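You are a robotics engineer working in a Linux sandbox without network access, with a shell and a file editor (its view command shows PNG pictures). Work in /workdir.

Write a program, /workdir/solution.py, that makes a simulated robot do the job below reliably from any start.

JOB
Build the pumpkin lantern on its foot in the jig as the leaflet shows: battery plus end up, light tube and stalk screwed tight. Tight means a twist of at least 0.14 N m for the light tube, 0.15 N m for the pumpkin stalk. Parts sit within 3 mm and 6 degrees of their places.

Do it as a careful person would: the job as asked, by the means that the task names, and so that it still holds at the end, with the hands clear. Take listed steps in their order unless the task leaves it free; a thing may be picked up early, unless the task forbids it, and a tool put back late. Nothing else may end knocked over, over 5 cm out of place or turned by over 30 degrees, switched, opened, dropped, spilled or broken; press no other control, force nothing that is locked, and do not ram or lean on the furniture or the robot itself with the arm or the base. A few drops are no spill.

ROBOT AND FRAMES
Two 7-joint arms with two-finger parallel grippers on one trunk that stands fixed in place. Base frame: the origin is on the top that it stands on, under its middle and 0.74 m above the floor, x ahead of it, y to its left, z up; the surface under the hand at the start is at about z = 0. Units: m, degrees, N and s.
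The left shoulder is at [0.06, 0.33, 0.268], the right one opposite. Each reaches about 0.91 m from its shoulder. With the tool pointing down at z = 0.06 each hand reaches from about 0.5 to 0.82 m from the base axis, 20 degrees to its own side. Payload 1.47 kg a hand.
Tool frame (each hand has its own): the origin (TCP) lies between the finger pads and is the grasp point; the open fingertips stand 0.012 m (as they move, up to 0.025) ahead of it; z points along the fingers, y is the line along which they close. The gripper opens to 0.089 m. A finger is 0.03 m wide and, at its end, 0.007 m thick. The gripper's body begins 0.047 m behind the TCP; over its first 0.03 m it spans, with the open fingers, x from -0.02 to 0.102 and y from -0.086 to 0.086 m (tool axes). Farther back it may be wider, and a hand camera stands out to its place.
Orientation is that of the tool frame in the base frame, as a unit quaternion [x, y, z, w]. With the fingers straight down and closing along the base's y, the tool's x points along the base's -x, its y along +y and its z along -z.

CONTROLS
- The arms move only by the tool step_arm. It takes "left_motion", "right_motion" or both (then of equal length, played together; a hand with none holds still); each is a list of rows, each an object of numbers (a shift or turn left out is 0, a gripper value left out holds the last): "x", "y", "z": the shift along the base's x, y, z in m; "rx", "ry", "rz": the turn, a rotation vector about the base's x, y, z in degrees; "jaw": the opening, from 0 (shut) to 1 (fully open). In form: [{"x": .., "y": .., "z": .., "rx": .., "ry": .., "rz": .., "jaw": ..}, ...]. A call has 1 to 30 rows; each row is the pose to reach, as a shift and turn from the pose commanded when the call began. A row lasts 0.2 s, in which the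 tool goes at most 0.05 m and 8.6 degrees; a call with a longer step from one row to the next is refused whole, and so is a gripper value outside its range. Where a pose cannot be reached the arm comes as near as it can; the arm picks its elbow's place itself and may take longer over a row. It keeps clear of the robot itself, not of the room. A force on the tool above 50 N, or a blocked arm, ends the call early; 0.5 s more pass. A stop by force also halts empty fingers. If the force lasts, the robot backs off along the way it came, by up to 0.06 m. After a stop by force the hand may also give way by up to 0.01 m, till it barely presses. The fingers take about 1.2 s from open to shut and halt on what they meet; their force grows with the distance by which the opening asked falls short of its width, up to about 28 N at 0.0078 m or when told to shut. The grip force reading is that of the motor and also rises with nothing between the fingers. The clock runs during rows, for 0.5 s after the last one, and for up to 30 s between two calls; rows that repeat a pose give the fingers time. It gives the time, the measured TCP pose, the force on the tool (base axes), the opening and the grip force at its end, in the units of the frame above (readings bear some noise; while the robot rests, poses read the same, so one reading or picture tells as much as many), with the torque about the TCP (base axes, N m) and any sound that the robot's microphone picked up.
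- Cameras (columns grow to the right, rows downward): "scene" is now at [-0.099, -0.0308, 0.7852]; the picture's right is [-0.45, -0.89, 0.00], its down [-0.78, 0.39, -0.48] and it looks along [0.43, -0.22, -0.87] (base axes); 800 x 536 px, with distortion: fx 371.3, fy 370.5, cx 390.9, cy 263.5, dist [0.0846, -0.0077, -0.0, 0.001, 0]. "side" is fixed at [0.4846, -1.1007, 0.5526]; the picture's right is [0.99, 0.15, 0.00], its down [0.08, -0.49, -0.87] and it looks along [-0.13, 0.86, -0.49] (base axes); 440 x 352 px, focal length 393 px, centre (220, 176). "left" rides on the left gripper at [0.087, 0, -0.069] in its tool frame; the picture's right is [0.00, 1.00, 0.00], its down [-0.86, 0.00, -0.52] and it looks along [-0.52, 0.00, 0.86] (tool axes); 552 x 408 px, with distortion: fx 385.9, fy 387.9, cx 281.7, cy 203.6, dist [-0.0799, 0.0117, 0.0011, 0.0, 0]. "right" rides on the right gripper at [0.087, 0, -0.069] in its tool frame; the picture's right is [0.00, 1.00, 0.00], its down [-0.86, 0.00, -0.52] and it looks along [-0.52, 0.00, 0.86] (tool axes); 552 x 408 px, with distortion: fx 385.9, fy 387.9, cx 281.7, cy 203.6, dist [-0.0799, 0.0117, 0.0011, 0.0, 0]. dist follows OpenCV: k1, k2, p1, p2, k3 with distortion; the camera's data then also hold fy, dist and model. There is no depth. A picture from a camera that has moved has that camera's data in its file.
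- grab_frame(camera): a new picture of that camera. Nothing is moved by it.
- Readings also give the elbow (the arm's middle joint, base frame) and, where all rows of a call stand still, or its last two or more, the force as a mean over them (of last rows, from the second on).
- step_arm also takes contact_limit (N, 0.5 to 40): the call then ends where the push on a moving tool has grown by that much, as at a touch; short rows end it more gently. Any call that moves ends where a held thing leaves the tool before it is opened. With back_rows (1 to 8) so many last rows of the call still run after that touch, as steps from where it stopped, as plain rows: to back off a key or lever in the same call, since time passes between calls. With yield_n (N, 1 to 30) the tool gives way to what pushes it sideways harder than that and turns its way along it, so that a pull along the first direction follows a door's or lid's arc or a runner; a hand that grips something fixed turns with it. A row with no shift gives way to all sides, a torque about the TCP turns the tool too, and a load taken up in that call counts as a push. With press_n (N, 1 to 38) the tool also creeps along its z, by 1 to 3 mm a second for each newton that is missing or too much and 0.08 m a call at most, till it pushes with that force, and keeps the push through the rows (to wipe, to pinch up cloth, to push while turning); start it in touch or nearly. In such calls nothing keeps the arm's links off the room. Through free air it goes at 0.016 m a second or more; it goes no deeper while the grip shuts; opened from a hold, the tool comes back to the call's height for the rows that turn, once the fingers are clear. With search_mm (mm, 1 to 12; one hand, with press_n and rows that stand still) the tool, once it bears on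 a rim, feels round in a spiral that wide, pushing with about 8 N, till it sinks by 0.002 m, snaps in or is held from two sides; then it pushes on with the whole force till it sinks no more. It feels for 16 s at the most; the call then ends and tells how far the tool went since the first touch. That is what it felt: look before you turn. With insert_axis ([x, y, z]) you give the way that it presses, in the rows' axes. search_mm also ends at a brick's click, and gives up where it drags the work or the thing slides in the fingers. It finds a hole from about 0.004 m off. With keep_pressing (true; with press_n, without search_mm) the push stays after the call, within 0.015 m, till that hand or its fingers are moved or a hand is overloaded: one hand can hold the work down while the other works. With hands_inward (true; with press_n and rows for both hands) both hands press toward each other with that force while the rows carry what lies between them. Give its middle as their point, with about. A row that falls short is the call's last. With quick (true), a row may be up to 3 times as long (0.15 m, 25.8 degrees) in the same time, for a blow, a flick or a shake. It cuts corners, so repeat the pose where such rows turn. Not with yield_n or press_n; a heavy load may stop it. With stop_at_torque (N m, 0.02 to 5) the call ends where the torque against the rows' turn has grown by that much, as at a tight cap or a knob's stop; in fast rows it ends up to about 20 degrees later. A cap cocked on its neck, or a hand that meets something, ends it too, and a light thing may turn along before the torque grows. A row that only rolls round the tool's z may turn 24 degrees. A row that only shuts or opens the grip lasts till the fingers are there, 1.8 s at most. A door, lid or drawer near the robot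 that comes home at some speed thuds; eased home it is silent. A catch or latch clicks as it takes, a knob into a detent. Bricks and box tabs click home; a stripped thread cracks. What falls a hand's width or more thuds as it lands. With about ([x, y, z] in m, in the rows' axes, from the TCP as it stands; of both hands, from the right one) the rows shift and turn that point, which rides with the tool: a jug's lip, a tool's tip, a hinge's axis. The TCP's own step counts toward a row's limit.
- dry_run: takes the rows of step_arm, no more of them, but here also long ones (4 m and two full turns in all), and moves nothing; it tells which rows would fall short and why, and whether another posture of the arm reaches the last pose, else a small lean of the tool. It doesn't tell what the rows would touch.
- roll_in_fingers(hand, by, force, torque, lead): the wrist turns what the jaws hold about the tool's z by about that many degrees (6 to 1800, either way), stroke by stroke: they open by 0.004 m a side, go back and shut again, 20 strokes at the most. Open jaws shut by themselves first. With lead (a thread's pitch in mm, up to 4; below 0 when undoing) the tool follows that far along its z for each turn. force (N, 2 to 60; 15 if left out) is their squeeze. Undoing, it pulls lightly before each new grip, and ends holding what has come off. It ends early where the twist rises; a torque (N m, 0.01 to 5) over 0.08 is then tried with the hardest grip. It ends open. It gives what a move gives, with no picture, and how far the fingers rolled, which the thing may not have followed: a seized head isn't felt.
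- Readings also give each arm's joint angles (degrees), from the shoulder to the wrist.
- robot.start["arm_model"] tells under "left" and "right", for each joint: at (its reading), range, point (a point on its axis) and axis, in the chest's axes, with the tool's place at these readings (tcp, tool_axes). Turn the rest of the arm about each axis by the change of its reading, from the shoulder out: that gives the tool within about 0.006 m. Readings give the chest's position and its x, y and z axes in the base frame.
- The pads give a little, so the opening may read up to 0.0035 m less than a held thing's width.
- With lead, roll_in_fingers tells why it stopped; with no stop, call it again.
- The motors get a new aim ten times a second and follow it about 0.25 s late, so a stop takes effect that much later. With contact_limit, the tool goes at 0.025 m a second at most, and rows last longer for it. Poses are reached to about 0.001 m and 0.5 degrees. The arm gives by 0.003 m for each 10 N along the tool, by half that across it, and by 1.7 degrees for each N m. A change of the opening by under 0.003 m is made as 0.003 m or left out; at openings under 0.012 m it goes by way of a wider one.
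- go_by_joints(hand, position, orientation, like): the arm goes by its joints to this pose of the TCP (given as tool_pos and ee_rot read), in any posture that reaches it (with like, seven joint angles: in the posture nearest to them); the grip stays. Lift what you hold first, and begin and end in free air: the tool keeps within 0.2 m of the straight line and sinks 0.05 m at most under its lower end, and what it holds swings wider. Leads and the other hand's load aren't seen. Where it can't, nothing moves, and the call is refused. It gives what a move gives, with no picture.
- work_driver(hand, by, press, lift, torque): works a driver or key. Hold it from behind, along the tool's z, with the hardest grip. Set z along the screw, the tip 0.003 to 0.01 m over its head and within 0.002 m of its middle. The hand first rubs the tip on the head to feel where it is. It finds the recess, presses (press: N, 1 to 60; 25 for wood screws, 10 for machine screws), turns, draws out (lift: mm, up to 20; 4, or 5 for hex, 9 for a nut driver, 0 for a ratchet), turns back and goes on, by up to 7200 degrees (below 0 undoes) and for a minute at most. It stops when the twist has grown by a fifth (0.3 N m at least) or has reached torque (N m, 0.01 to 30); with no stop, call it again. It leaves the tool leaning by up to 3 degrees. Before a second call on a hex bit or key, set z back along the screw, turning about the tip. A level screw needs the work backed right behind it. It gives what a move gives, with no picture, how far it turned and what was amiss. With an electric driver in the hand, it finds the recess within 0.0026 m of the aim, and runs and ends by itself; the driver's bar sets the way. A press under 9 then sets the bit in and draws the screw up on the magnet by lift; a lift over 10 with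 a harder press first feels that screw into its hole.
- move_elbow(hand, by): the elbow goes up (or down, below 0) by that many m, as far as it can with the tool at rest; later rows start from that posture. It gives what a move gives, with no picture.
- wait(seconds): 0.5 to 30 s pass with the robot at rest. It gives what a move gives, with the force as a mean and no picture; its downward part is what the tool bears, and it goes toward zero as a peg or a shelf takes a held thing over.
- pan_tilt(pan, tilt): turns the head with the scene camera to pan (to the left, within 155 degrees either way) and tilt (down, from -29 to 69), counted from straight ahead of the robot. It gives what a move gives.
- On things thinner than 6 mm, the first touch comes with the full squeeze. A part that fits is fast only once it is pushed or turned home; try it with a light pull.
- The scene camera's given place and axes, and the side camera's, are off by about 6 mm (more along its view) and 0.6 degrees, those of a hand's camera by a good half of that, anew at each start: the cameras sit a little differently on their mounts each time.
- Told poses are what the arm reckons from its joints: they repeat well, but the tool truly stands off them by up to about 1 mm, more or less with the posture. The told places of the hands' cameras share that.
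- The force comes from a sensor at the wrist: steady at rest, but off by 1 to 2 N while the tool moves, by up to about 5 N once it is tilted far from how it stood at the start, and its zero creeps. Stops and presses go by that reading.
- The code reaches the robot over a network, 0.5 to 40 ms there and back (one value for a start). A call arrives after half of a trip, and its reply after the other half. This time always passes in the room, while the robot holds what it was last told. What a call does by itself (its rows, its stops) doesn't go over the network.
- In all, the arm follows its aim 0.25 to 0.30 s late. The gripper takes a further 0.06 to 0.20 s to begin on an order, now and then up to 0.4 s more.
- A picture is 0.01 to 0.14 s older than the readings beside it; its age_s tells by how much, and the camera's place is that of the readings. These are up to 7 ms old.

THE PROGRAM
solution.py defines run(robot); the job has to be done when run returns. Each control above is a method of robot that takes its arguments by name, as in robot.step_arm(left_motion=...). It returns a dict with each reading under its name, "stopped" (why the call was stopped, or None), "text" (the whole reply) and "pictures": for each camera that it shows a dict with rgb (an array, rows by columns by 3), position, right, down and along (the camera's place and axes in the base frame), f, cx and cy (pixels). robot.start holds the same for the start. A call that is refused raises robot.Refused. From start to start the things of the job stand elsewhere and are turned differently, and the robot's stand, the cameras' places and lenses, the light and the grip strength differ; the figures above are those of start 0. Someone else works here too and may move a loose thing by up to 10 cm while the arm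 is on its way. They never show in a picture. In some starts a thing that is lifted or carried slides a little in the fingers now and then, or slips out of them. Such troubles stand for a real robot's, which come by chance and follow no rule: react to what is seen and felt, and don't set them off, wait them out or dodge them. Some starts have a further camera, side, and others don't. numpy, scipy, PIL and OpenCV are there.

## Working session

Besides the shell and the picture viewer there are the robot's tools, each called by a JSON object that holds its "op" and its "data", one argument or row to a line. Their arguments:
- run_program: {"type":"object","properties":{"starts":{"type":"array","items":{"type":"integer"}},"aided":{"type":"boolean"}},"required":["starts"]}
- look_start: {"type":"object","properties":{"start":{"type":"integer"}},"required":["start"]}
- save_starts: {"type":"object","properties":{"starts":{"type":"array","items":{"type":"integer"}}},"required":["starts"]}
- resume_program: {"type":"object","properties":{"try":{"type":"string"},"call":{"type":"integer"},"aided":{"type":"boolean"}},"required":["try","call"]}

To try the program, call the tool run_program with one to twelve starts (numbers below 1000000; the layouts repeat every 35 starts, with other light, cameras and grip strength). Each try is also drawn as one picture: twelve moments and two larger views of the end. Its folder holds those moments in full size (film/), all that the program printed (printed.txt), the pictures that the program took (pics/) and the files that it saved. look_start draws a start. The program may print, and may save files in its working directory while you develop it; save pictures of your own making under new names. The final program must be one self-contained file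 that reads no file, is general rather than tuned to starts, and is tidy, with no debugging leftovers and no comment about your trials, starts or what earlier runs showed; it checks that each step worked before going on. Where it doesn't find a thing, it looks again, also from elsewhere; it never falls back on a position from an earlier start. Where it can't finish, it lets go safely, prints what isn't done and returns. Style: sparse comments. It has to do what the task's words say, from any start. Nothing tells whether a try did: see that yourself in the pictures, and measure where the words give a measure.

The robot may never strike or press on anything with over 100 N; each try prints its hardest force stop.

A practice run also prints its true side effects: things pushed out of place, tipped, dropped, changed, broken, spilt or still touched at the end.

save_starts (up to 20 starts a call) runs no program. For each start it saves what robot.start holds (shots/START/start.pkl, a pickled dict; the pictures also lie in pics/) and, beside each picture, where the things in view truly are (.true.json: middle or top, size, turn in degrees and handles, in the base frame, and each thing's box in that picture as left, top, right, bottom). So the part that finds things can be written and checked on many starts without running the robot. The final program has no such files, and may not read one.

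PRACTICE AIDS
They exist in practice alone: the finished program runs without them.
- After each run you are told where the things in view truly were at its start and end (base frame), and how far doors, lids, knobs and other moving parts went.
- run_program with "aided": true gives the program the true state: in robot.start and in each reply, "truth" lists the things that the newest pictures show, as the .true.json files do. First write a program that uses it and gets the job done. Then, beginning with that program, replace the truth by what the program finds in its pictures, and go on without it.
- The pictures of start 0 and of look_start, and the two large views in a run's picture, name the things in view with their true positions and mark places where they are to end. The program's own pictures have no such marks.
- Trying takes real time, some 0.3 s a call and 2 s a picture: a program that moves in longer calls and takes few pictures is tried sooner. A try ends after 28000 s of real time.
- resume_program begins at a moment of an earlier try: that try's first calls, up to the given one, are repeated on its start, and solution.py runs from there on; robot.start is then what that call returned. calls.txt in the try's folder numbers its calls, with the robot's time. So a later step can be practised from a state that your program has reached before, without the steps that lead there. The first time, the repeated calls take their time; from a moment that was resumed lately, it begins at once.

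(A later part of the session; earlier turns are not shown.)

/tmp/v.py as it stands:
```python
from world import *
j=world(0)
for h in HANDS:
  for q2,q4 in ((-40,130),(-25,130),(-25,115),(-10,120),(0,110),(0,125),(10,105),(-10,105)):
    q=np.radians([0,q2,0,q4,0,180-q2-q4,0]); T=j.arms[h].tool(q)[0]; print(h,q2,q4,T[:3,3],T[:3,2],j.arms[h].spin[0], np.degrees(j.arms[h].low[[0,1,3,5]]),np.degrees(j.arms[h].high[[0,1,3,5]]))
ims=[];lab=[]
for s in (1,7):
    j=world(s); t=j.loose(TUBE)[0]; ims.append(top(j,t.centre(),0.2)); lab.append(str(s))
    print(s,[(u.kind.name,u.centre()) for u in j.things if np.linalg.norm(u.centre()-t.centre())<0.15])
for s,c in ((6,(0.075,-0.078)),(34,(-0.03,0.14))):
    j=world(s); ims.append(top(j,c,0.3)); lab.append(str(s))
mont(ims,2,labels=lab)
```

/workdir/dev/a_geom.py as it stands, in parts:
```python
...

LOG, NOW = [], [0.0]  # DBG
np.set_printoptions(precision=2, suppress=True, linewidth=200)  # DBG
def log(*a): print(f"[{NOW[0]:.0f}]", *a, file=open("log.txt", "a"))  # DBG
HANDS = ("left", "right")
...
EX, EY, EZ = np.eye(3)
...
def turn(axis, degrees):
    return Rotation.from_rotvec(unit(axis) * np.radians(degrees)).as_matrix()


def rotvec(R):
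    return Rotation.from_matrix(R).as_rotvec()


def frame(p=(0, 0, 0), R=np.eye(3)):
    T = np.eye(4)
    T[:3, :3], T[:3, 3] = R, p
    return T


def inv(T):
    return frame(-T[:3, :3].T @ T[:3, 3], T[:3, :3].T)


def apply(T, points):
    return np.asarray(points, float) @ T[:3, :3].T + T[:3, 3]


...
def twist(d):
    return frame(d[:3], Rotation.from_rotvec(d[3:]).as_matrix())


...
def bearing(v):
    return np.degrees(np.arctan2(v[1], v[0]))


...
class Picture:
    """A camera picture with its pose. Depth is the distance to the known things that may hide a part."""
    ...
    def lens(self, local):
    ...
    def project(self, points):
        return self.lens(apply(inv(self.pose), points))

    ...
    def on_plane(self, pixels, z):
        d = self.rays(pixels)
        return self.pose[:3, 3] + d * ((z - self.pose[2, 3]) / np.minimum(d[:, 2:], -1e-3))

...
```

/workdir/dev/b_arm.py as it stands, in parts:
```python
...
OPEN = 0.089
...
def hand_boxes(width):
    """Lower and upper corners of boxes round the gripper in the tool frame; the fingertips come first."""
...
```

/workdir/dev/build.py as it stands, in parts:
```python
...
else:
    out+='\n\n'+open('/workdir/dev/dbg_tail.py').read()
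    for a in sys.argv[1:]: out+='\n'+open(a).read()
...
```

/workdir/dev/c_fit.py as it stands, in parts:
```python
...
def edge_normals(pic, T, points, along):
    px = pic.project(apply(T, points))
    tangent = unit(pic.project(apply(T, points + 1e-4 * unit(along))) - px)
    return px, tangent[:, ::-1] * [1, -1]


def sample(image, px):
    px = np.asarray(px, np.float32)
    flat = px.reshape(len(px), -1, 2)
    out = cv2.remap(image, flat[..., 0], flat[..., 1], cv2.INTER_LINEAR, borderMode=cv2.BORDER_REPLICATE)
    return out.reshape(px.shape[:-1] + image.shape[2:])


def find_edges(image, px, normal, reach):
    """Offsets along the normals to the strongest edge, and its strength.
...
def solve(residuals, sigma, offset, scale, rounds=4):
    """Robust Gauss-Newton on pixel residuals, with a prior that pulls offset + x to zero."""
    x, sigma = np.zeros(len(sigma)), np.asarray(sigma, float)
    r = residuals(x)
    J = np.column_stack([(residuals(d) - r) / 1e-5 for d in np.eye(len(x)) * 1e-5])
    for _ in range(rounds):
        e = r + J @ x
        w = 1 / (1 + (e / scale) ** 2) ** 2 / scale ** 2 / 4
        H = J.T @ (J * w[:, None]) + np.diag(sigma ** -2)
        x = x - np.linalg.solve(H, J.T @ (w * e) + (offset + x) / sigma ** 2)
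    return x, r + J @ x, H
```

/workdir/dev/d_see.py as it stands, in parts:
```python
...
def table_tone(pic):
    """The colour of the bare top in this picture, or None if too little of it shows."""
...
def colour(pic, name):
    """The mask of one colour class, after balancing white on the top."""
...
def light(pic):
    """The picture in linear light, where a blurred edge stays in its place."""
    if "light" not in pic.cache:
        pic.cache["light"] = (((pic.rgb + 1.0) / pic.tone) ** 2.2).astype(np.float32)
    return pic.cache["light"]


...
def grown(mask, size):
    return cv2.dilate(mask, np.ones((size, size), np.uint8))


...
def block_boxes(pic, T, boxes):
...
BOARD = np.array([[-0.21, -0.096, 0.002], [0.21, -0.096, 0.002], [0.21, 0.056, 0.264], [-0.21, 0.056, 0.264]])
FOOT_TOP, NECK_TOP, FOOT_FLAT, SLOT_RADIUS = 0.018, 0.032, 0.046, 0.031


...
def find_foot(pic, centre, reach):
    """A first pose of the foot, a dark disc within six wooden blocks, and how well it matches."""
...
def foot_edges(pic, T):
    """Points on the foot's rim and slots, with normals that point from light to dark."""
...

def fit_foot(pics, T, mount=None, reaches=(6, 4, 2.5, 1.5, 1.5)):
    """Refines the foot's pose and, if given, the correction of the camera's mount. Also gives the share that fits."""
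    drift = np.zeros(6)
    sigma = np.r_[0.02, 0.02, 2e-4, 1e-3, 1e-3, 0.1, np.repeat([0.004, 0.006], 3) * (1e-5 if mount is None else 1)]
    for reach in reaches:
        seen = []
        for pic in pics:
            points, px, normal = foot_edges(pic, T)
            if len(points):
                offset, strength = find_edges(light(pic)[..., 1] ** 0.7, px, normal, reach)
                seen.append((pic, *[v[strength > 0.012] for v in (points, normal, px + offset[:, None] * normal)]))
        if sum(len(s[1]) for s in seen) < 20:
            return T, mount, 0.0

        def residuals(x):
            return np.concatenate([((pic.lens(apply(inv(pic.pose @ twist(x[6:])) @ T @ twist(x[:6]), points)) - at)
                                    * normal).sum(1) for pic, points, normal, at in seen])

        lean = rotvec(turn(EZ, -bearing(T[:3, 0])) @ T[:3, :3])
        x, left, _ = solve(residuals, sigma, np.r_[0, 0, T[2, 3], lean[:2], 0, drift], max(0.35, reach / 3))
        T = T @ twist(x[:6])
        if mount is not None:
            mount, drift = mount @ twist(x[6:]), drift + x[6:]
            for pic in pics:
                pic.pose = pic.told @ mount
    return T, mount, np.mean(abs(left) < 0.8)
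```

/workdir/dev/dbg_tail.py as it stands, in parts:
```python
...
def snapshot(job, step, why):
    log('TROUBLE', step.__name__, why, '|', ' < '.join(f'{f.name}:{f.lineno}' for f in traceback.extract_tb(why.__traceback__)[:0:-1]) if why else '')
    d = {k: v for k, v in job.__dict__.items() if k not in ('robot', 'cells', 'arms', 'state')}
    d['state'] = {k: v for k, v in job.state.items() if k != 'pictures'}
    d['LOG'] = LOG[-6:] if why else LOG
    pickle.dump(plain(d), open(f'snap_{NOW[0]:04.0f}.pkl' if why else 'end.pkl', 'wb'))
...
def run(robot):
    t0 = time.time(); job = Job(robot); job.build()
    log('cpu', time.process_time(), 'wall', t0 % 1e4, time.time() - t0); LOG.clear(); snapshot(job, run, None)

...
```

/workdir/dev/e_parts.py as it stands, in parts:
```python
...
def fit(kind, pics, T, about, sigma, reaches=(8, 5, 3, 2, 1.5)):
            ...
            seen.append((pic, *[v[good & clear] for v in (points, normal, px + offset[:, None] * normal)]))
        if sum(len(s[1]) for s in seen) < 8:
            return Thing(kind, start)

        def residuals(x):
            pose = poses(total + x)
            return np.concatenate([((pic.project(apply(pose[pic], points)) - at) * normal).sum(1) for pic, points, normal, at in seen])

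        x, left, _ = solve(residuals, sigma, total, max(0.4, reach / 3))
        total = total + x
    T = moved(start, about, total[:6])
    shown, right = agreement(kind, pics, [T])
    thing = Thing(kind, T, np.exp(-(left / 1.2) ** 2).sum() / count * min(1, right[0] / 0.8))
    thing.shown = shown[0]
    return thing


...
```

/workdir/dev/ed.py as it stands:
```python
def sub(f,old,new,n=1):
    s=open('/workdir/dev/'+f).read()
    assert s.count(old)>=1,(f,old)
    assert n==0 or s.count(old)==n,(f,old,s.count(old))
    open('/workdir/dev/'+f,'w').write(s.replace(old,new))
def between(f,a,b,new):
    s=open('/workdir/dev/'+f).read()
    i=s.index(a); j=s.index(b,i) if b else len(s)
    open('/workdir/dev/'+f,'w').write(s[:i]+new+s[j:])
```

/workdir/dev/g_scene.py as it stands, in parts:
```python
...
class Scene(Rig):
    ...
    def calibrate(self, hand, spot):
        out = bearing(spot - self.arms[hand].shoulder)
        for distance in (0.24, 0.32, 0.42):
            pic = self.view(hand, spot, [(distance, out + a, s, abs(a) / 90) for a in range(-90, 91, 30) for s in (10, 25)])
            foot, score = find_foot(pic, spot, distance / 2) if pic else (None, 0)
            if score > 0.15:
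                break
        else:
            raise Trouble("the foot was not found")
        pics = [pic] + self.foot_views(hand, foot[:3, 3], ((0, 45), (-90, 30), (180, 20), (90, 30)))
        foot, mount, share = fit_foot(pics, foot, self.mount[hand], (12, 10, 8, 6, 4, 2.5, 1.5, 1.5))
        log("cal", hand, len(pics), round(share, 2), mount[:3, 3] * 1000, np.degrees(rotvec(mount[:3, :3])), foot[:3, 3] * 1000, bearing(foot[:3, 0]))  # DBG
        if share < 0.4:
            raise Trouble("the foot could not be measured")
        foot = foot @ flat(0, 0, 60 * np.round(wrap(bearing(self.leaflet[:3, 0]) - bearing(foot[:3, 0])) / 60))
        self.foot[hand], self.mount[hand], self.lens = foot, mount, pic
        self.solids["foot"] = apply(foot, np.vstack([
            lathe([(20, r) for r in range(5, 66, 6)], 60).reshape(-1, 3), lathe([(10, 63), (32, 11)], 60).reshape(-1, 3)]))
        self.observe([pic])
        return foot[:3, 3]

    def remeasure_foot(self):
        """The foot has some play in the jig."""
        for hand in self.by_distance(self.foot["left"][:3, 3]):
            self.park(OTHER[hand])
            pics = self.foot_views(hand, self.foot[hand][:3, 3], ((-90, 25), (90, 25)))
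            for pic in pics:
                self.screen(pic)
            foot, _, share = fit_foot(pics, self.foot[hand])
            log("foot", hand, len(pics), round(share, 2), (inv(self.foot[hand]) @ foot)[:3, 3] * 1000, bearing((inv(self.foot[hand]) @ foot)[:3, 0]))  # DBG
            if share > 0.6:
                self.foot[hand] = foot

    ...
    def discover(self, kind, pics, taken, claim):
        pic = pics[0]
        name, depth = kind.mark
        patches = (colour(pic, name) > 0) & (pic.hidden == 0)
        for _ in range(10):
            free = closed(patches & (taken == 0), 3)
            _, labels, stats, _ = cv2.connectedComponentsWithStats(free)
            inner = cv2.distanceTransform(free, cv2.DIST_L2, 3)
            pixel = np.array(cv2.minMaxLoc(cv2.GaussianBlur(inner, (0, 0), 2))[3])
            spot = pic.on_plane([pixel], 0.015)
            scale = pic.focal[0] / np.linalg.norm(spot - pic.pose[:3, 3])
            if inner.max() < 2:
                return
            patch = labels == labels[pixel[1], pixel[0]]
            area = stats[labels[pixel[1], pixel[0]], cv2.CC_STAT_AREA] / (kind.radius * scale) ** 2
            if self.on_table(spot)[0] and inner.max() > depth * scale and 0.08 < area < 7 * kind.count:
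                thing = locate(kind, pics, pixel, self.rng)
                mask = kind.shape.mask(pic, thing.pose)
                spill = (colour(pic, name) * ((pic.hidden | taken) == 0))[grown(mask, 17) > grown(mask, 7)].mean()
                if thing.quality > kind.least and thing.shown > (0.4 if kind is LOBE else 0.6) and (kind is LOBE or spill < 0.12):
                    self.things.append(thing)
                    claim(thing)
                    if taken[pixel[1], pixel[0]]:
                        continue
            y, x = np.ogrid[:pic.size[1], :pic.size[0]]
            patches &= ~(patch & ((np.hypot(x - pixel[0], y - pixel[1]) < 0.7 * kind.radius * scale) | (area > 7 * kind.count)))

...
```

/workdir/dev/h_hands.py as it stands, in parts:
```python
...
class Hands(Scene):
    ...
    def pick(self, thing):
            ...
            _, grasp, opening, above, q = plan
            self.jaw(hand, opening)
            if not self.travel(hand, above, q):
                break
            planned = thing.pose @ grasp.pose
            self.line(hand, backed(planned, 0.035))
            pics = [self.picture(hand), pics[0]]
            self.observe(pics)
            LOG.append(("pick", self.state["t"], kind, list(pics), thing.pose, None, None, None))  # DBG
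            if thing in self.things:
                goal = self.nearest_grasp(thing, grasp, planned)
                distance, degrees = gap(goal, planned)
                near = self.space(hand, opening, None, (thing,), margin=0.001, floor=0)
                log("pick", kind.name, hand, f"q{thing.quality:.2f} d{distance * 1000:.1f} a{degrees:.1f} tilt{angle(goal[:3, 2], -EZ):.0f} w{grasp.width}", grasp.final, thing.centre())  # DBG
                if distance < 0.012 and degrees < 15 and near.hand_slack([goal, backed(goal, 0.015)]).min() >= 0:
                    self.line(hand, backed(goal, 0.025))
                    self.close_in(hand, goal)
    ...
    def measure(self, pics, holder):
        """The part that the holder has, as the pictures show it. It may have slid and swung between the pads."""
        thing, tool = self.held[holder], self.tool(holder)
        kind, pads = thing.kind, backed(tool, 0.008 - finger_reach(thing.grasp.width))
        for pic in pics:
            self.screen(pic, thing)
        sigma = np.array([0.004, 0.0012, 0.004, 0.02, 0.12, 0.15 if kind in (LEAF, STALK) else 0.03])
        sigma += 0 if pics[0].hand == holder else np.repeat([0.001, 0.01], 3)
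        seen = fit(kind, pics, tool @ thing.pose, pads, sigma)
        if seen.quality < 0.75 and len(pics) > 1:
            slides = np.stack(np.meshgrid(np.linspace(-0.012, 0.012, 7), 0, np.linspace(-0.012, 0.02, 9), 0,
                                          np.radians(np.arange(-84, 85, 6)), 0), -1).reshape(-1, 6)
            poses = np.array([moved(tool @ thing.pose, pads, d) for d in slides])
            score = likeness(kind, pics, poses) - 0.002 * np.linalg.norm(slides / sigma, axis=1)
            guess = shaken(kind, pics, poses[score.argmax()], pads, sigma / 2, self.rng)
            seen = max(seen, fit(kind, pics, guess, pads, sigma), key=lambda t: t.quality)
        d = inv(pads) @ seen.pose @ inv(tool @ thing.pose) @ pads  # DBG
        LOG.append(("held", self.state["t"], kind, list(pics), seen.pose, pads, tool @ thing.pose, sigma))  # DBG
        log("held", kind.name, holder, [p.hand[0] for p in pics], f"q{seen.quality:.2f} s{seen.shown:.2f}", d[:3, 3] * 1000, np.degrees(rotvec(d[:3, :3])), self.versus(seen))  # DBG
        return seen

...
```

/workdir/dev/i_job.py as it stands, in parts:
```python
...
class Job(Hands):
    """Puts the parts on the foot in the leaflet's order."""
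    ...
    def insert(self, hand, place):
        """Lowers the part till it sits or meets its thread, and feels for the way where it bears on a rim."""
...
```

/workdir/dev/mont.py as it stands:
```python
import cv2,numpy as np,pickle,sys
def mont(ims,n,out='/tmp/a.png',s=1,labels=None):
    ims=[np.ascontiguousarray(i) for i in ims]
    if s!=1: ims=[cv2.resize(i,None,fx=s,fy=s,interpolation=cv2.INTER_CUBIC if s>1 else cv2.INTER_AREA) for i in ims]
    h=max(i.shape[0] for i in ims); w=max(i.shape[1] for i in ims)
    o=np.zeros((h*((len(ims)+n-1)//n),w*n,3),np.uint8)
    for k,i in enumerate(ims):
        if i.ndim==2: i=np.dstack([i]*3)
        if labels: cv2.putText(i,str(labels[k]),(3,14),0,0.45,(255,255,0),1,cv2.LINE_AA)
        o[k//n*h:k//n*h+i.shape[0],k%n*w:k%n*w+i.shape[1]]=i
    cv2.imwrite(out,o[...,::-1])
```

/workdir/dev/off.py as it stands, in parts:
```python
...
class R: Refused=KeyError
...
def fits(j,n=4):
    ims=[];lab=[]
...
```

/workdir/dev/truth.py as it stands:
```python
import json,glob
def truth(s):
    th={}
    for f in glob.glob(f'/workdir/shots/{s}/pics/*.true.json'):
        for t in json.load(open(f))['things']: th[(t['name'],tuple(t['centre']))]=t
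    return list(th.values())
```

View /tmp/a.png

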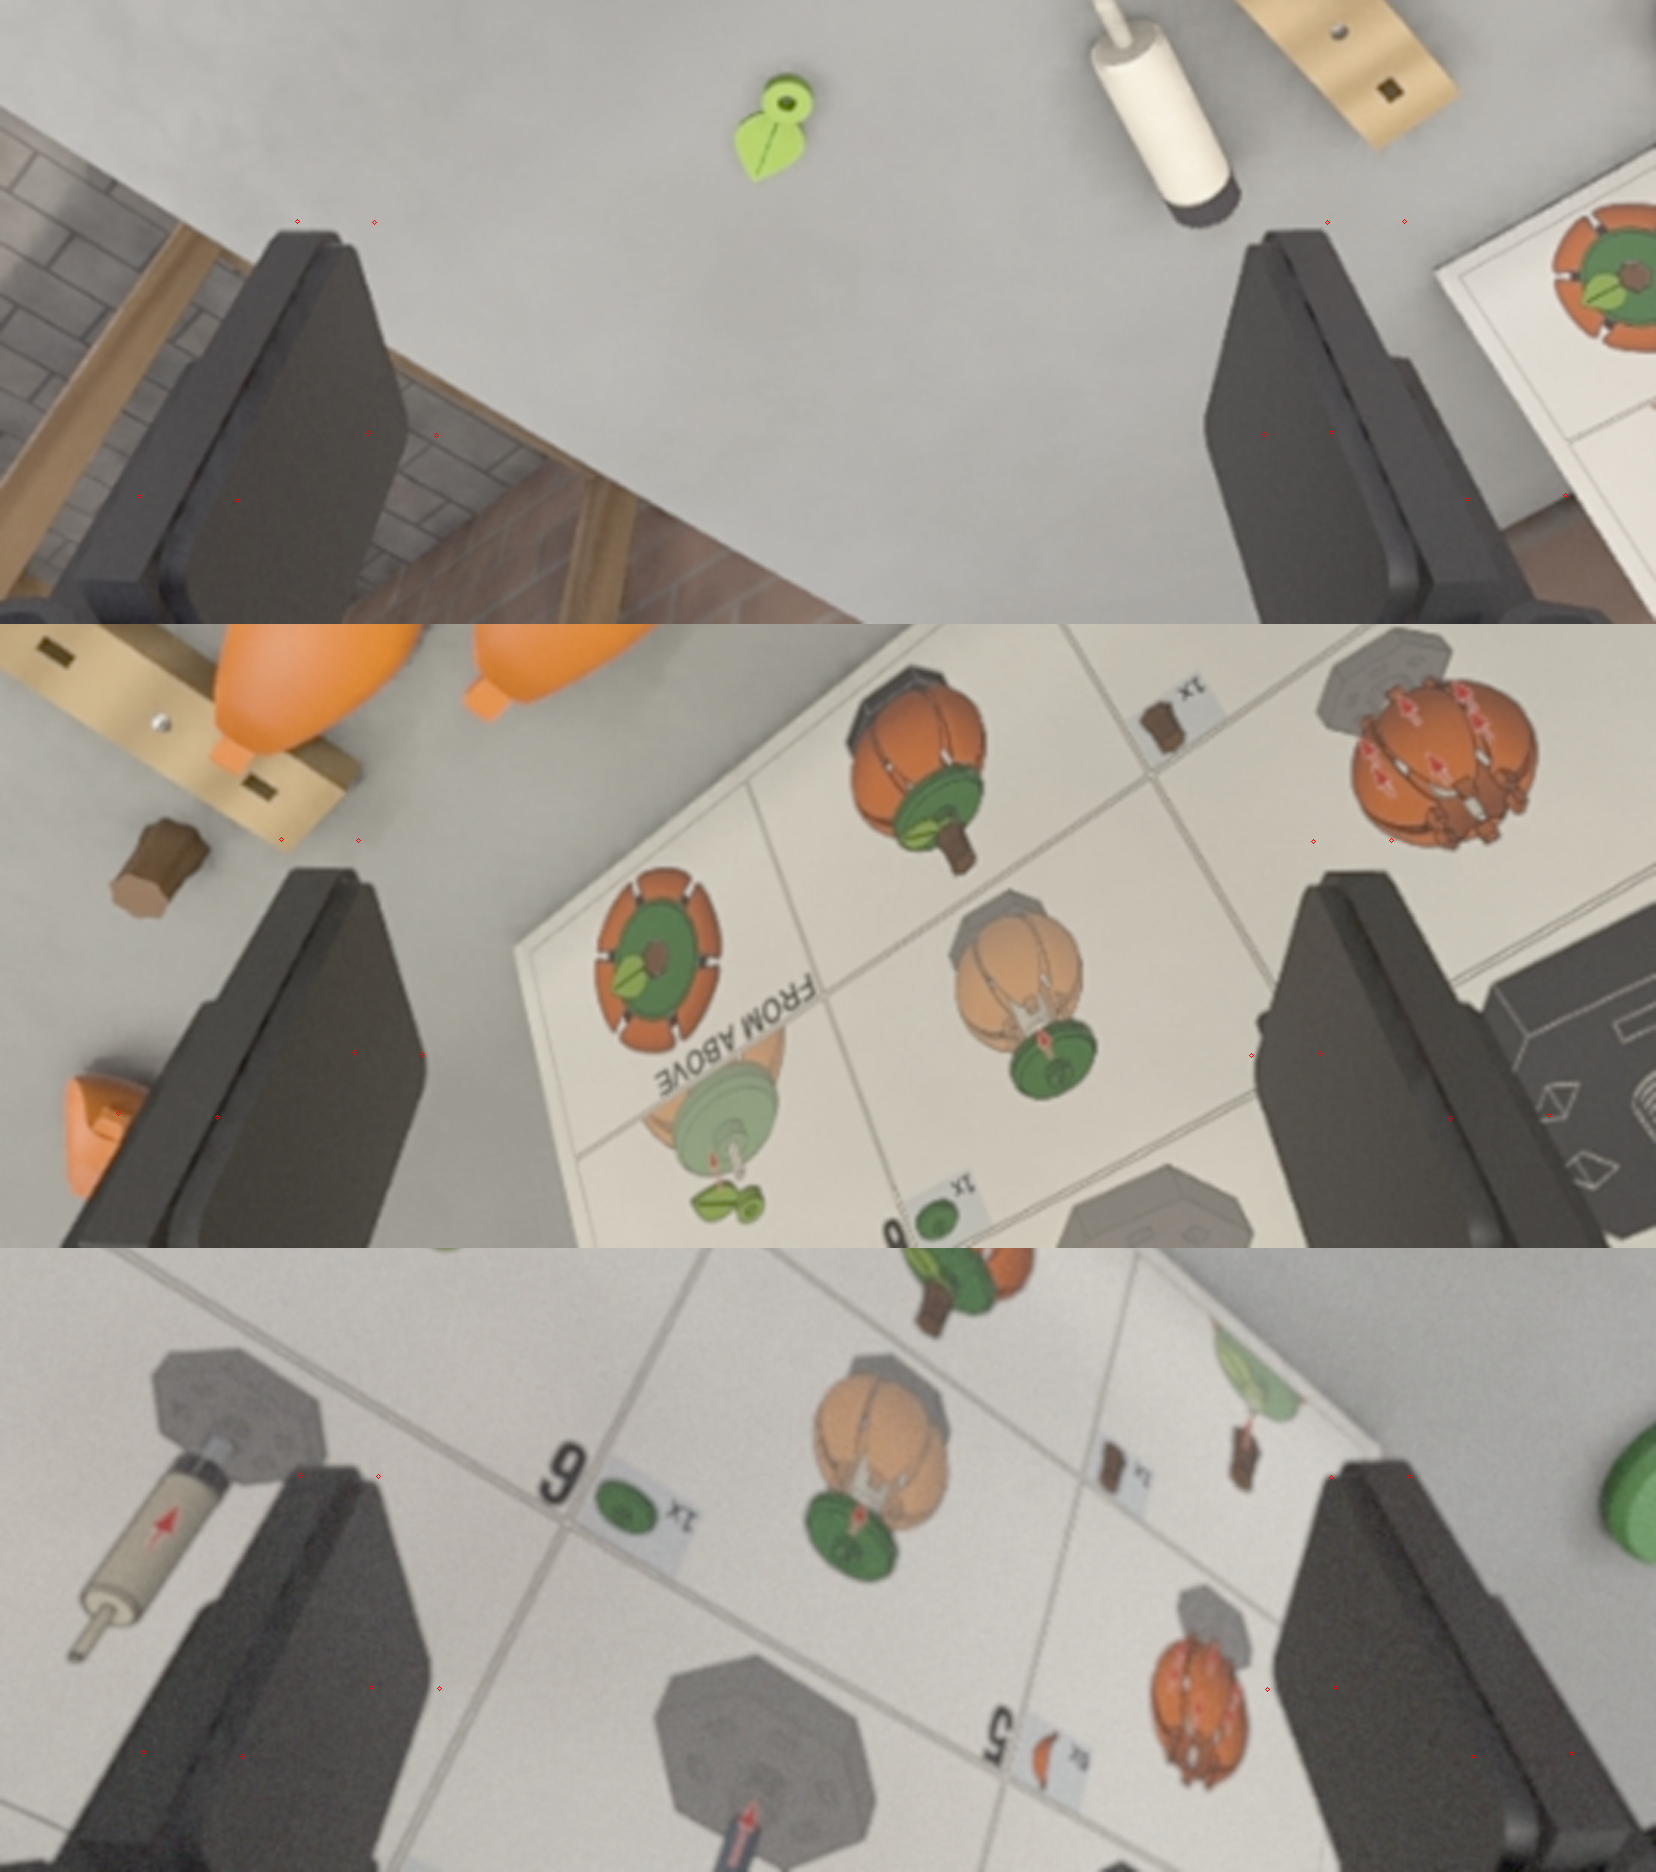

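```bash
cd /workdir/dev; cp /tmp/v.py v_tmp.py; python3 v_tmp.py
```

```text
left -40 130 [0.33 0.33 0.36] [ 0.  0. -1.] [ 0.  0. -1.] [-171. -112.    1.  -91.] [171. 114. 177. 174.]
left -25 130 [0.41 0.33 0.3 ] [ 0.  0. -1.] [ 0.  0. -1.] [-171. -112.    1.  -91.] [171. 114. 177. 174.]
left -25 115 [0.4  0.33 0.39] [ 0.  0. -1.] [ 0.  0. -1.] [-171. -112.    1.  -91.] [171. 114. 177. 174.]
left -10 120 [0.49 0.33 0.27] [ 0.  0. -1.] [ 0.  0. -1.] [-171. -112.    1.  -91.] [171. 114. 177. 174.]
left 0 110 [0.54 0.33 0.27] [ 0.  0. -1.] [ 0.  0. -1.] [-171. -112.    1.  -91.] [171. 114. 177. 174.]
left 0 125 [0.51 0.33 0.18] [ 0.  0. -1.] [ 0.  0. -1.] [-171. -112.    1.  -91.] [171. 114. 177. 174.]
left 10 105 [0.58 0.33 0.23] [ 0. -0. -1.] [ 0.  0. -1.] [-171. -112.    1.  -91.] [171. 114. 177. 174.]
left -10 105 [0.48 0.33 0.37] [ 0.  0. -1.] [ 0.  0. -1.] [-171. -112.    1.  -91.] [171. 114. 177. 174.]
right -40 130 [ 0.33 -0.33  0.36] [-0. -0. -1.] [0. 0. 1.] [-171. -112.    1.  -91.] [171. 114. 177. 174.]
right -25 130 [ 0.41 -0.33  0.3 ] [-0. -0. -1.] [0. 0. 1.] [-171. -112.    1.  -91.] [171. 114. 177. 174.]
right -25 115 [ 0.4  -0.33  0.39] [-0. -0. -1.] [0. 0. 1.] [-171. -112.    1.  -91.] [171. 114. 177. 174.]
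right -10 120 [ 0.49 -0.33  0.27] [-0. -0. -1.] [0. 0. 1.] [-171. -112.    1.  -91.] [171. 114. 177. 174.]
right 0 110 [ 0.54 -0.33  0.27] [-0. -0. -1.] [0. 0. 1.] [-171. -112.    1.  -91.] [171. 114. 177. 174.]
right 0 125 [ 0.51 -0.33  0.18] [-0. -0. -1.] [0. 0. 1.] [-171. -112.    1.  -91.] [171. 114. 177. 174.]
right 10 105 [ 0.58 -0.33  0.23] [-0. -0. -1.] [0. 0. 1.] [-171. -112.    1.  -91.] [171. 114. 177. 174.]
right -10 105 [ 0.48 -0.33  0.37] [-0. -0. -1.] [0. 0. 1.] [-171. -112.    1.  -91.] [171. 114. 177. 174.]
1 [('lobe', array([ 0.3 , -0.  ,  0.03])), ('lobe', array([0.42, 0.08, 0.02])), ('leaf', array([0.27, 0.1 , 0.  ])), ('light tube', array([0.37, 0.02, 0.02]))]
7 [('lobe', array([ 0.33, -0.03,  0.02])), ('light tube', array([ 0.26, -0.01,  0.02]))]
```

View /tmp/a.png

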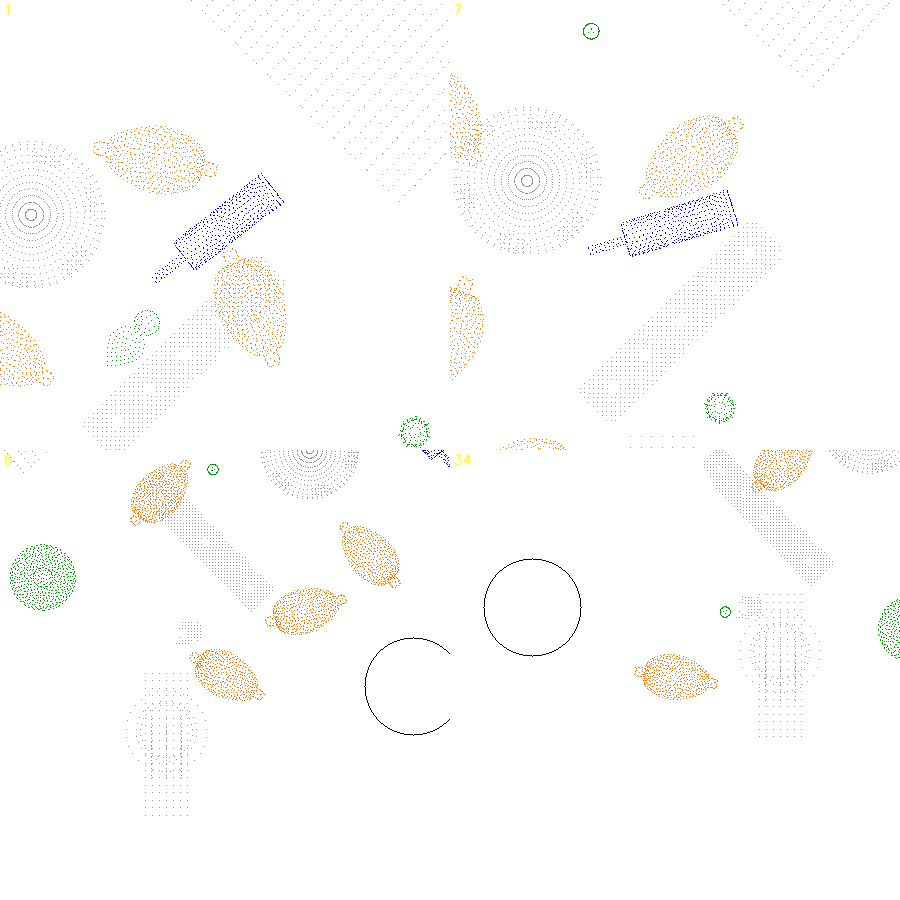

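```bash
cd /workdir/dev; cat > /tmp/e.py <<'E'
import sys; sys.path.insert(0,'/workdir/dev')
from ed import *
# ---- debug log memory
sub('a_geom.py','LOG, NOW = [], [0.0]  # DBG\n','''import copy, collections, resource; LOG, NOW = collections.deque(maxlen=8), [0.0]  # DBG
def bare(p): p = copy.copy(p); p.cache = {}; return p  # DBG
''')
sub('h_hands.py','kind, list(pics), thing.pose','kind, [bare(p) for p in pics], thing.pose')
sub('h_hands.py','kind, list(pics), seen.pose','kind, [bare(p) for p in pics], seen.pose')
sub('dbg_tail.py',"d['LOG'] = LOG[-6:] if why else LOG","d['LOG'] = list(LOG)[-6:]")
sub('dbg_tail.py',"time.time() - t0); LOG.clear();","time.time() - t0, 'MB', resource.getrusage(0).ru_maxrss // 1024);")
# ---- finger edges
sub('d_see.py','''FOOT_TOP, NECK_TOP, FOOT_FLAT, SLOT_RADIUS = 0.018, 0.032, 0.046, 0.031
''','''FOOT_TOP, FOOT_FLAT, SLOT_RADIUS = 0.018, 0.046, 0.031
# Edges of a fully open finger as its own camera sees them, in the tool frame.
FINGER_EDGES = np.array([[[10, 44.5, 12.29], [-10, 44.5, 12.29]], [[-15.36, 44.5, 6], [-15.36, 44.5, -8]],
                         [[15, 51.66, 9], [15, 51.66, -2]], [[15, 46.8, 11.4], [15, 50, 11.4]]]) / 1000
MOUNT_PLAY = np.repeat([0.004, 0.006], 3)
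''')
between('d_see.py','def fit_foot(',None,'''def fit_fingers(pics):
    """A first correction of the camera's mount, and the fingers' outline as (points, normals, pixels)."""
    pic, image = pics[0], np.max([light(p)[..., 1] for p in pics], 0)
    a, b = np.vstack([FINGER_EDGES, FINGER_EDGES * [1, -1, 1]]).transpose(1, 0, 2)
    points, along = np.linspace(a, b, 40).reshape(-1, 3), np.tile(b - a, (40, 1))
    px, normal = edge_normals(pic, pic.tool, points, along)
    middle = np.sign(points[:, 1:2]) * [0, 0.047, 0] + [0.003, 0, -0.003]
    normal *= np.sign(((pic.project(apply(pic.tool, middle)) - px) * normal).sum(1))[:, None]
    local, ticks = apply(inv(pic.told) @ pic.tool, points), np.arange(-0.012, 0.012, 0.0007)
    bright, found = np.log(cv2.GaussianBlur(image, (0, 0), 1) + 0.03), []
    for z in np.arange(-0.018, 0.019, 0.002):
        shifts = np.stack(np.meshgrid(ticks, ticks, [z]), -1).reshape(-1, 1, 3)
        px = pic.lens(local[::3] - shifts)
        score = np.clip(sample(bright, px - 2 * normal[::3]) - sample(bright, px + 2 * normal[::3]), -0.3, 0.8).mean(1)
        found.append((score.max(), *shifts[score.argmax(), 0]))
    d = np.r_[max(found)[1:], 0, 0, 0]
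    for reach in (4, 2, 1.5):
        px = pic.lens(apply(inv(twist(d)), local))
        at = px + find_edges(image ** 0.7, px, normal, reach)[0][:, None] * normal
        d = d + solve(lambda x: ((pic.lens(apply(inv(twist(d + x)), local)) - at) * normal).sum(1), MOUNT_PLAY, d, reach / 3)[0]
    return twist(d), (points, normal, at)


def fit_foot(pics, T, calibrate=False):
    """Refines the foot's pose and, if asked, finds the correction of the camera's mount. Also gives the share that fits."""
    mount, fingers = fit_fingers(pics) if calibrate else (inv(pics[0].told) @ pics[0].pose, None)
    sigma = np.r_[0.02, 0.02, 2e-4, 1e-3, 1e-3, 0.1, MOUNT_PLAY * (1 if calibrate else 1e-5)]
    for reach in (12, 10, 8) * calibrate + (6, 4, 2.5, 1.5, 1.5):
        seen = []
        for pic in pics:
            pic.pose = pic.told @ mount
            points, px, normal = foot_edges(pic, T)
            if len(points):
                offset, strength = find_edges(light(pic)[..., 1] ** 0.7, px, normal, reach)
                seen.append((pic, *[v[strength > 0.012] for v in (points, normal, px + offset[:, None] * normal)]))
        count = sum(len(s[1]) for s in seen)
        if count < 20:
            return T, mount, 0.0

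        def residuals(x):
            marks = [(T @ twist(x[:6]), *s) for s in seen] + ([(pics[0].tool, pics[0], *fingers)] if calibrate else [])
            return np.concatenate([((pic.lens(apply(inv(pic.pose @ twist(x[6:])) @ pose, points)) - at) * normal).sum(1)
                                   for pose, pic, points, normal, at in marks])

        lean = rotvec(turn(EZ, -bearing(T[:3, 0])) @ T[:3, :3])
        drift = np.r_[mount[:3, 3], rotvec(mount[:3, :3])] * calibrate
        x, left = solve(residuals, sigma, np.r_[0, 0, T[2, 3], lean[:2], 0, drift], max(0.35, reach / 3))
        T, mount = T @ twist(x[:6]), mount @ twist(x[6:])
    if calibrate: log("fingers", np.median(abs(left[count:])), np.mean(abs(left[count:]) < 0.8))  # DBG
    return T, mount, np.mean(abs(left[:count]) < 0.8)
''')
sub('c_fit.py','return x, r + J @ x, H','return x, r + J @ x')
sub('e_parts.py','x, left, _ = solve(','x, left = solve(')
sub('g_scene.py','fit_foot(pics, foot, self.mount[hand], (12, 10, 8, 6, 4, 2.5, 1.5, 1.5))','fit_foot(pics, foot, True)')
sub('g_scene.py','''            foot, _, share = fit_foot(pics, self.foot[hand])
''','''            foot, _, share = fit_foot(pics, self.foot[hand]) if pics else (None, None, 0)
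''')
sub('g_scene.py','''            log("foot", hand''','''            if pics: log("foot", hand''')
sub('g_scene.py','''                spill = (colour(pic, name) * ((pic.hidden | taken) == 0))[grown(mask, 17) > grown(mask, 7)].mean()
''','''                halo = grown(mask, 17) > grown(mask, 7)
                spill = colour(pic, name)[halo & ((pic.hidden | taken) == 0)].sum() / max(halo.sum(), 1)
''')
E
python3 /tmp/e.py; cat t_cal.py; ls /workdir/runs/020_start0/pics | head -30; cat /workdir/runs/020_start0/pics/$(ls /workdir/runs/020_start0/pics | grep json | sed -n 6p); grep -h "cal " /workdir/runs/020*/log.txt
```

```text
import sys; sys.path.insert(0,'/workdir/dev')
from f_rig import *
from devkit import *
from mont import *
D=[(t,restore(Picture,d)) for t,d in pickle.load(open('/workdir/runs/009_start13/shots.pkl','rb'))]
def calib(h,sel=None,v=True):
    pics=[p for t,p in D if t=='foot' and p.hand==h]
    if sel: pics=[pics[i] for i in sel]
    for p in pics: p.pose=p.told
    F,sc=find_foot(pics[0],(0.33,-0.1),0.04)
    F,M,q=fit_foot(pics,F,np.eye(4),(12,10,8,6,4,2.5,1.5,1.5))
    if v: print(h,sel,'foot',F[:3,3]*1000,wrap(bearing(F[:3,0]),60).round(2),'mount',M[:3,3]*1000,np.degrees(rotvec(M[:3,:3])),q.round(2))
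    return pics,F,M
if __name__=='__main__':
  ims=[]
  for h in HANDS:
    for sel in ([0,1,2,3],[0,4,6,7],[0,1,3,4,7],None): pics,F,M=calib(h,sel)
    for p in pics:
        F1,_,q=fit_foot([p],F,None,(2.5,1.5,1.5)); print('   ',(F1[:3,3]-F[:3,3])*1000,q.round(2),p.tone,end='')
    print()
  for p in [pics[i] for i in (0,1,4)]:
    pts,px,n=foot_edges(p,F); c=p.project(F[:3,3][None]+[0,0,.018])[0].astype(int)-110
    im=cv2.resize((255*(p.rgb/255.)**0.6).astype(np.uint8)[c[1]:c[1]+220,c[0]:c[0]+220],None,fx=2.3,fy=2.3,interpolation=cv2.INTER_CUBIC)
    for q in (px-c+.5)*2.3-.5: cv2.circle(im,tuple(np.round(q).astype(int)),1,(0,255,255),-1)
    ims.append(im)
  mont(ims,3)
000_left.json
000_left.png
000_right.json
000_right.png
000_scene.json
000_scene.png
000_side.json
000_side.png
004_left.json
004_left.png
008_left.json
008_left.png
012_left.json
012_left.png
015_left.json
015_left.png
019_left.json
019_left.png
025_right.json
025_right.png
028_right.json
028_right.png
032_right.json
032_right.png
035_right.json
035_right.png
039_right.json
039_right.png
043_right.json
043_right.png
{"position": [0.2063, -0.0552, 0.2199], "right": [0.6269, 0.7791, -0.0012], "down": [0.5537, -0.4444, 0.7043], "along": [0.5481, -0.4421, -0.7099], "f": 385.9, "cx": 281.7, "cy": 203.6, "fy": 387.9, "dist": [-0.0799, 0.0117, 0.0011, 0.0, 0], "model": "radial", "age_s": 0.046}[21] cal left 5 0.94 [-0.92 -3.32 -2.57] [ 0.02 -0.06  0.07] [ 374.33 -191.26    0.03] 15.172489844041287
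[45] cal right 5 0.96 [ 6.93 -1.48 -7.49] [-0.   -0.49  0.14] [ 374.46 -191.6    -0.05] 14.784995427832559
[18] cal right 5 0.95 [-1.8   3.6   0.19] [-0.04 -0.03 -0.01] [375.53 191.61   0.01] 45.2260614788147
[39] cal left 5 0.96 [-1.54  2.35  2.49] [ 0.28 -0.25 -0.08] [375.51 191.05   0.06] 44.72766238126234
[24] cal left 5 0.94 [ 5.35 -0.08  3.81] [0.03 0.07 0.12] [374.23 190.75   0.03] 44.85846934726764
[47] cal right 5 0.93 [ 3.97 -3.38 -8.55] [0.15 0.02 0.  ] [373.97 190.4   -0.1 ] 44.67964378714952
[21] cal left 5 0.97 [0.39 1.97 5.63] [-0.36 -0.04 -0.1 ] [329.51 -99.25   0.02] 29.69590469169467
[46] cal right 5 0.92 [-3.73 -0.52 -2.72] [ 0.2  -0.47 -0.25] [328.59 -99.32  -0.09] 30.150678235802033
[21] cal left 5 0.95 [-0.1   2.91 -0.61] [ 0.17 -0.1  -0.08] [ 375.42 -191.25   -0.04] 15.195261524749009
[43] cal right 5 0.93 [-1.98  1.74 -5.31] [ 0.21 -0.15  0.04] [ 375.95 -191.3    -0.03] 15.122985877501174
[23] cal left 5 0.96 [ 2.48 -1.33  4.12] [ 0.39  0.45 -0.03] [ 375.47 -191.78    0.06] 15.621995913501408
[47] cal right 5 0.96 [ 1.81  2.44 -7.2 ] [ 0.31  0.17 -0.08] [ 375.98 -190.92    0.05] 15.094579923881543
```

```bash
cd /workdir/dev; cat > t_cal.py <<'E'
from off import *
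import json,time
def load(f): d=json.load(open(f)); d['rgb']=cv2.imread(f[:-4]+'png')[...,::-1]; return d
for run in sys.argv[1:]:
    s=int(run.split('start')[1]); r=R(); r.start=pickle.load(open(f'/workdir/shots/{s}/start.pkl','rb')); j=Job(r)
    cal={l.split()[2]:l for l in open(f'/workdir/runs/{run}/log.txt') if '] cal ' in l}
    for h in HANDS:
        pics=[]
        for f in sorted(glob.glob(f'/workdir/runs/{run}/pics/*_{h}.json'))[1:6]:
            p=Picture(load(f)); p.hand=h; p.tool=p.told@inv(j.camera[h]); block_boxes(p,p.tool,hand_boxes(OPEN)[:6]); t=table_tone(p); p.tone=t if t is not None else pics[0].tone; pics.append(p)
        F,sc=find_foot(pics[0],pics[0].on_plane([pics[0].centre],0.01)[0],0.1); t0=time.time()
        m0,_=fit_fingers(pics); F,M,q=fit_foot(pics,F,True)
        print(run,h,'fingers',m0[:3,3]*1000,'joint',M[:3,3]*1000,np.degrees(rotvec(M[:3,:3])),F[:3,3]*1000,round(q,2),f'{time.time()-t0:.1f}s'); print('    old',cal[h][:110].strip())
print(open('/tmp/log.txt').read()[-700:])
E
rm -f /tmp/log.txt; python3 t_cal.py 020_start0 020_start1 020_start10 020_start2 020_start5 020_start6; python3 - <<'E'
import sys; sys.path.insert(0,'/workdir/dev')
from truth import truth
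for s in (0,1,10,2,5,6): print(s,[ (t['centre'],t['yaw']) for t in truth(s) if 'foot' in t['name']])
E
```

```text
020_start0 left fingers [-0.84 -2.67 -0.75] joint [-0.12 -2.89 -0.71] [ 0.07 -0.23  0.14] [ 374.34 -191.3    -0.08] 0.91 0.6s
    old [21] cal left 5 0.94 [-0.92 -3.32 -2.57] [ 0.02 -0.06  0.07] [ 374.33 -191.26    0.03] 15.172489844041287
020_start0 right fingers [ 5.18 -1.33 -5.88] joint [ 5.72 -1.39 -5.84] [-0.01 -0.27  0.15] [ 374.44 -191.55   -0.14] 0.92 0.5s
    old [45] cal right 5 0.96 [ 6.93 -1.48 -7.49] [-0.   -0.49  0.14] [ 374.46 -191.6    -0.05] 14.784995427832559
020_start1 left fingers [-1.71  1.98  3.78] joint [-1.33  1.95  3.77] [ 0.19 -0.29 -0.31] [375.54 191.04  -0.12] 0.94 0.6s
    old [39] cal left 5 0.96 [-1.54  2.35  2.49] [ 0.28 -0.25 -0.08] [375.51 191.05   0.06] 44.72766238126234
020_start1 right fingers [-1.41  2.41  1.27] joint [-1.79  1.92  1.42] [-0.37 -0.02  0.23] [375.6  191.7   -0.15] 0.96 0.6s
    old [18] cal right 5 0.95 [-1.8   3.6   0.19] [-0.04 -0.03 -0.01] [375.53 191.61   0.01] 45.2260614788147
020_start10 left fingers [4.42 0.66 5.5 ] joint [4.63 1.08 5.35] [0.25 0.21 0.05] [374.21 190.79  -0.08] 0.95 0.9s
    old [24] cal left 5 0.94 [ 5.35 -0.08  3.81] [0.03 0.07 0.12] [374.23 190.75   0.03] 44.85846934726764
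020_start10 right fingers [ 4.26 -3.47 -7.03] joint [ 4.61 -3.27 -7.1 ] [ 0.16 -0.12 -0.36] [374.03 190.37  -0.14] 0.93 0.8s
    old [47] cal right 5 0.93 [ 3.97 -3.38 -8.55] [0.15 0.02 0.  ] [373.97 190.4   -0.1 ] 44.67964378714952
020_start2 left fingers [-0.61  2.24  7.66] joint [-1.1   1.84  7.78] [-0.41  0.28 -0.45] [329.57 -99.2   -0.2 ] 0.94 0.8s
    old [21] cal left 5 0.97 [0.39 1.97 5.63] [-0.36 -0.04 -0.1 ] [329.51 -99.25   0.02] 29.69590469169467
020_start2 right fingers [-4.03  0.32  0.03] joint [-4.38  0.88 -0.15] [ 0.44 -0.34 -0.29] [328.47 -99.3   -0.13] 0.86 0.7s
    old [46] cal right 5 0.92 [-3.73 -0.52 -2.72] [ 0.2  -0.47 -0.25] [328.59 -99.32  -0.09] 30.150678235802033
020_start5 left fingers [0.66 1.32 1.09] joint [1.74 0.83 1.23] [-0.25 -0.5   0.1 ] [ 375.45 -191.53   -0.2 ] 0.9 0.7s
    old [21] cal left 5 0.95 [-0.1   2.91 -0.61] [ 0.17 -0.1  -0.08] [ 375.42 -191.25   -0.04] 15.195261524749009
020_start5 right fingers [-2.37  0.45 -3.64] joint [-2.25 -0.25 -3.43] [-0.2  -0.1   0.19] [ 376.12 -191.22   -0.17] 0.91 0.9s
    old [43] cal right 5 0.93 [-1.98  1.74 -5.31] [ 0.21 -0.15  0.04] [ 375.95 -191.3    -0.03] 15.122985877501174
020_start6 left fingers [ 4.36 -1.29  5.28] joint [ 4.95 -0.82  5.14] [ 0.48 -0.05  0.53] [ 375.4  -191.86   -0.03] 0.94 0.9s
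    old [23] cal left 5 0.96 [ 2.48 -1.33  4.12] [ 0.39  0.45 -0.03] [ 375.47 -191.78    0.06] 15.621995913501408
020_start6 right fingers [ 3.47  0.93 -6.1 ] joint [ 3.69  0.93 -6.1 ] [ 0.   -0.21  0.02] [ 376.1  -191.01   -0.09] 0.96 0.9s
    old [47] cal right 5 0.96 [ 1.81  2.44 -7.2 ] [ 0.31  0.17 -0.08] [ 375.98 -190.92    0.05] 15.094579923881543
[0] fingers 0.10489395017161385 0.984375
[0] fingers 0.07669434319453525 1.0
[0] fingers 0.08486624516106511 1.0
[0] fingers 0.08984268651902935 1.0
[0] fingers 0.05664189674152843 0.990625
[0] fingers 0.07094312623451428 1.0
[0] fingers 0.049320126960395574 1.0
[0] fingers 0.07691047987726296 1.0
[0] fingers 0.10400047483527804 1.0
[0] fingers 0.08649666550898007 1.0
[0] fingers 0.062361688938563684 0.959375
[0] fingers 0.05568574603001135 1.0

0 [([0.375, -0.191, 0.016], -45.0)]
1 [([0.375, 0.191, 0.016], -135.0)]
10 [([0.375, 0.191, 0.016], -135.0)]
2 [([0.33, -0.1, 0.016], -90.0)]
5 [([0.375, -0.191, 0.016], -45.0)]
6 [([0.375, -0.191, 0.016], -45.0)]
```

```bash
cd /workdir; grep -h "held " runs/020*/log.txt | awk '{print}' | python3 -c "
import sys,re,numpy as np,collections
D=collections.defaultdict(list)
for l in sys.stdin:
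    m=re.search(r'held (.*?) (left|right) (\[.*?\]) q(\S+) s\S+ \[(.*?)\] \[(.*?)\] \| err \[(.*?)\] tilt (\d+)',l)
    if m and float(m[4])>0.6: D[m[1],m[3].count(',')+1,int(m[8]) in range(20,160)].append([*map(float,m[5].split()),*map(float,m[7].split())])
np.set_printoptions(precision=2,suppress=True)
for k,v in sorted(D.items()): print(k,len(v),np.median(v,0),np.std(v,0))
"
```

```text
('battery', 1, False) 6 [ 0.76 -0.24 -1.17  0.66  0.14  0.02] [0.4  0.84 0.83 0.93 1.11 0.67]
('crown', 1, False) 1 [-0.53  1.46 -0.42  0.93 -0.77 -0.15] [0. 0. 0. 0. 0. 0.]
('leaf', 1, False) 1 [-0.25  1.53  0.89  0.39 -1.28 -0.75] [0. 0. 0. 0. 0. 0.]
('light tube', 2, False) 5 [ 0.08 -0.39 -0.1  -0.18 -0.06  0.04] [0.93 0.82 0.15 0.7  0.4  0.27]
('light tube', 2, True) 8 [ 0.56  0.07 -0.5  -0.21 -0.64 -0.34] [0.93 0.77 1.02 0.63 0.79 0.44]
('lobe', 1, False) 25 [-0.19  0.02 -0.05 -0.47 -0.44 -0.41] [0.91 0.65 1.16 0.84 0.64 0.38]
('lobe', 2, True) 27 [-0.36  0.4  -0.47  0.11 -0.68 -0.39] [1.41 0.62 1.51 0.84 0.59 0.55]
('stalk', 1, False) 3 [-0.86  1.68  0.56 -0.93 -1.84 -0.9 ] [1.16 0.21 1.1  0.43 0.23 1.46]
('stalk', 2, False) 4 [ 0.11  2.02 -0.44 -0.25 -2.17 -0.56] [1.31 0.26 1.15 0.46 0.24 0.64]
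```

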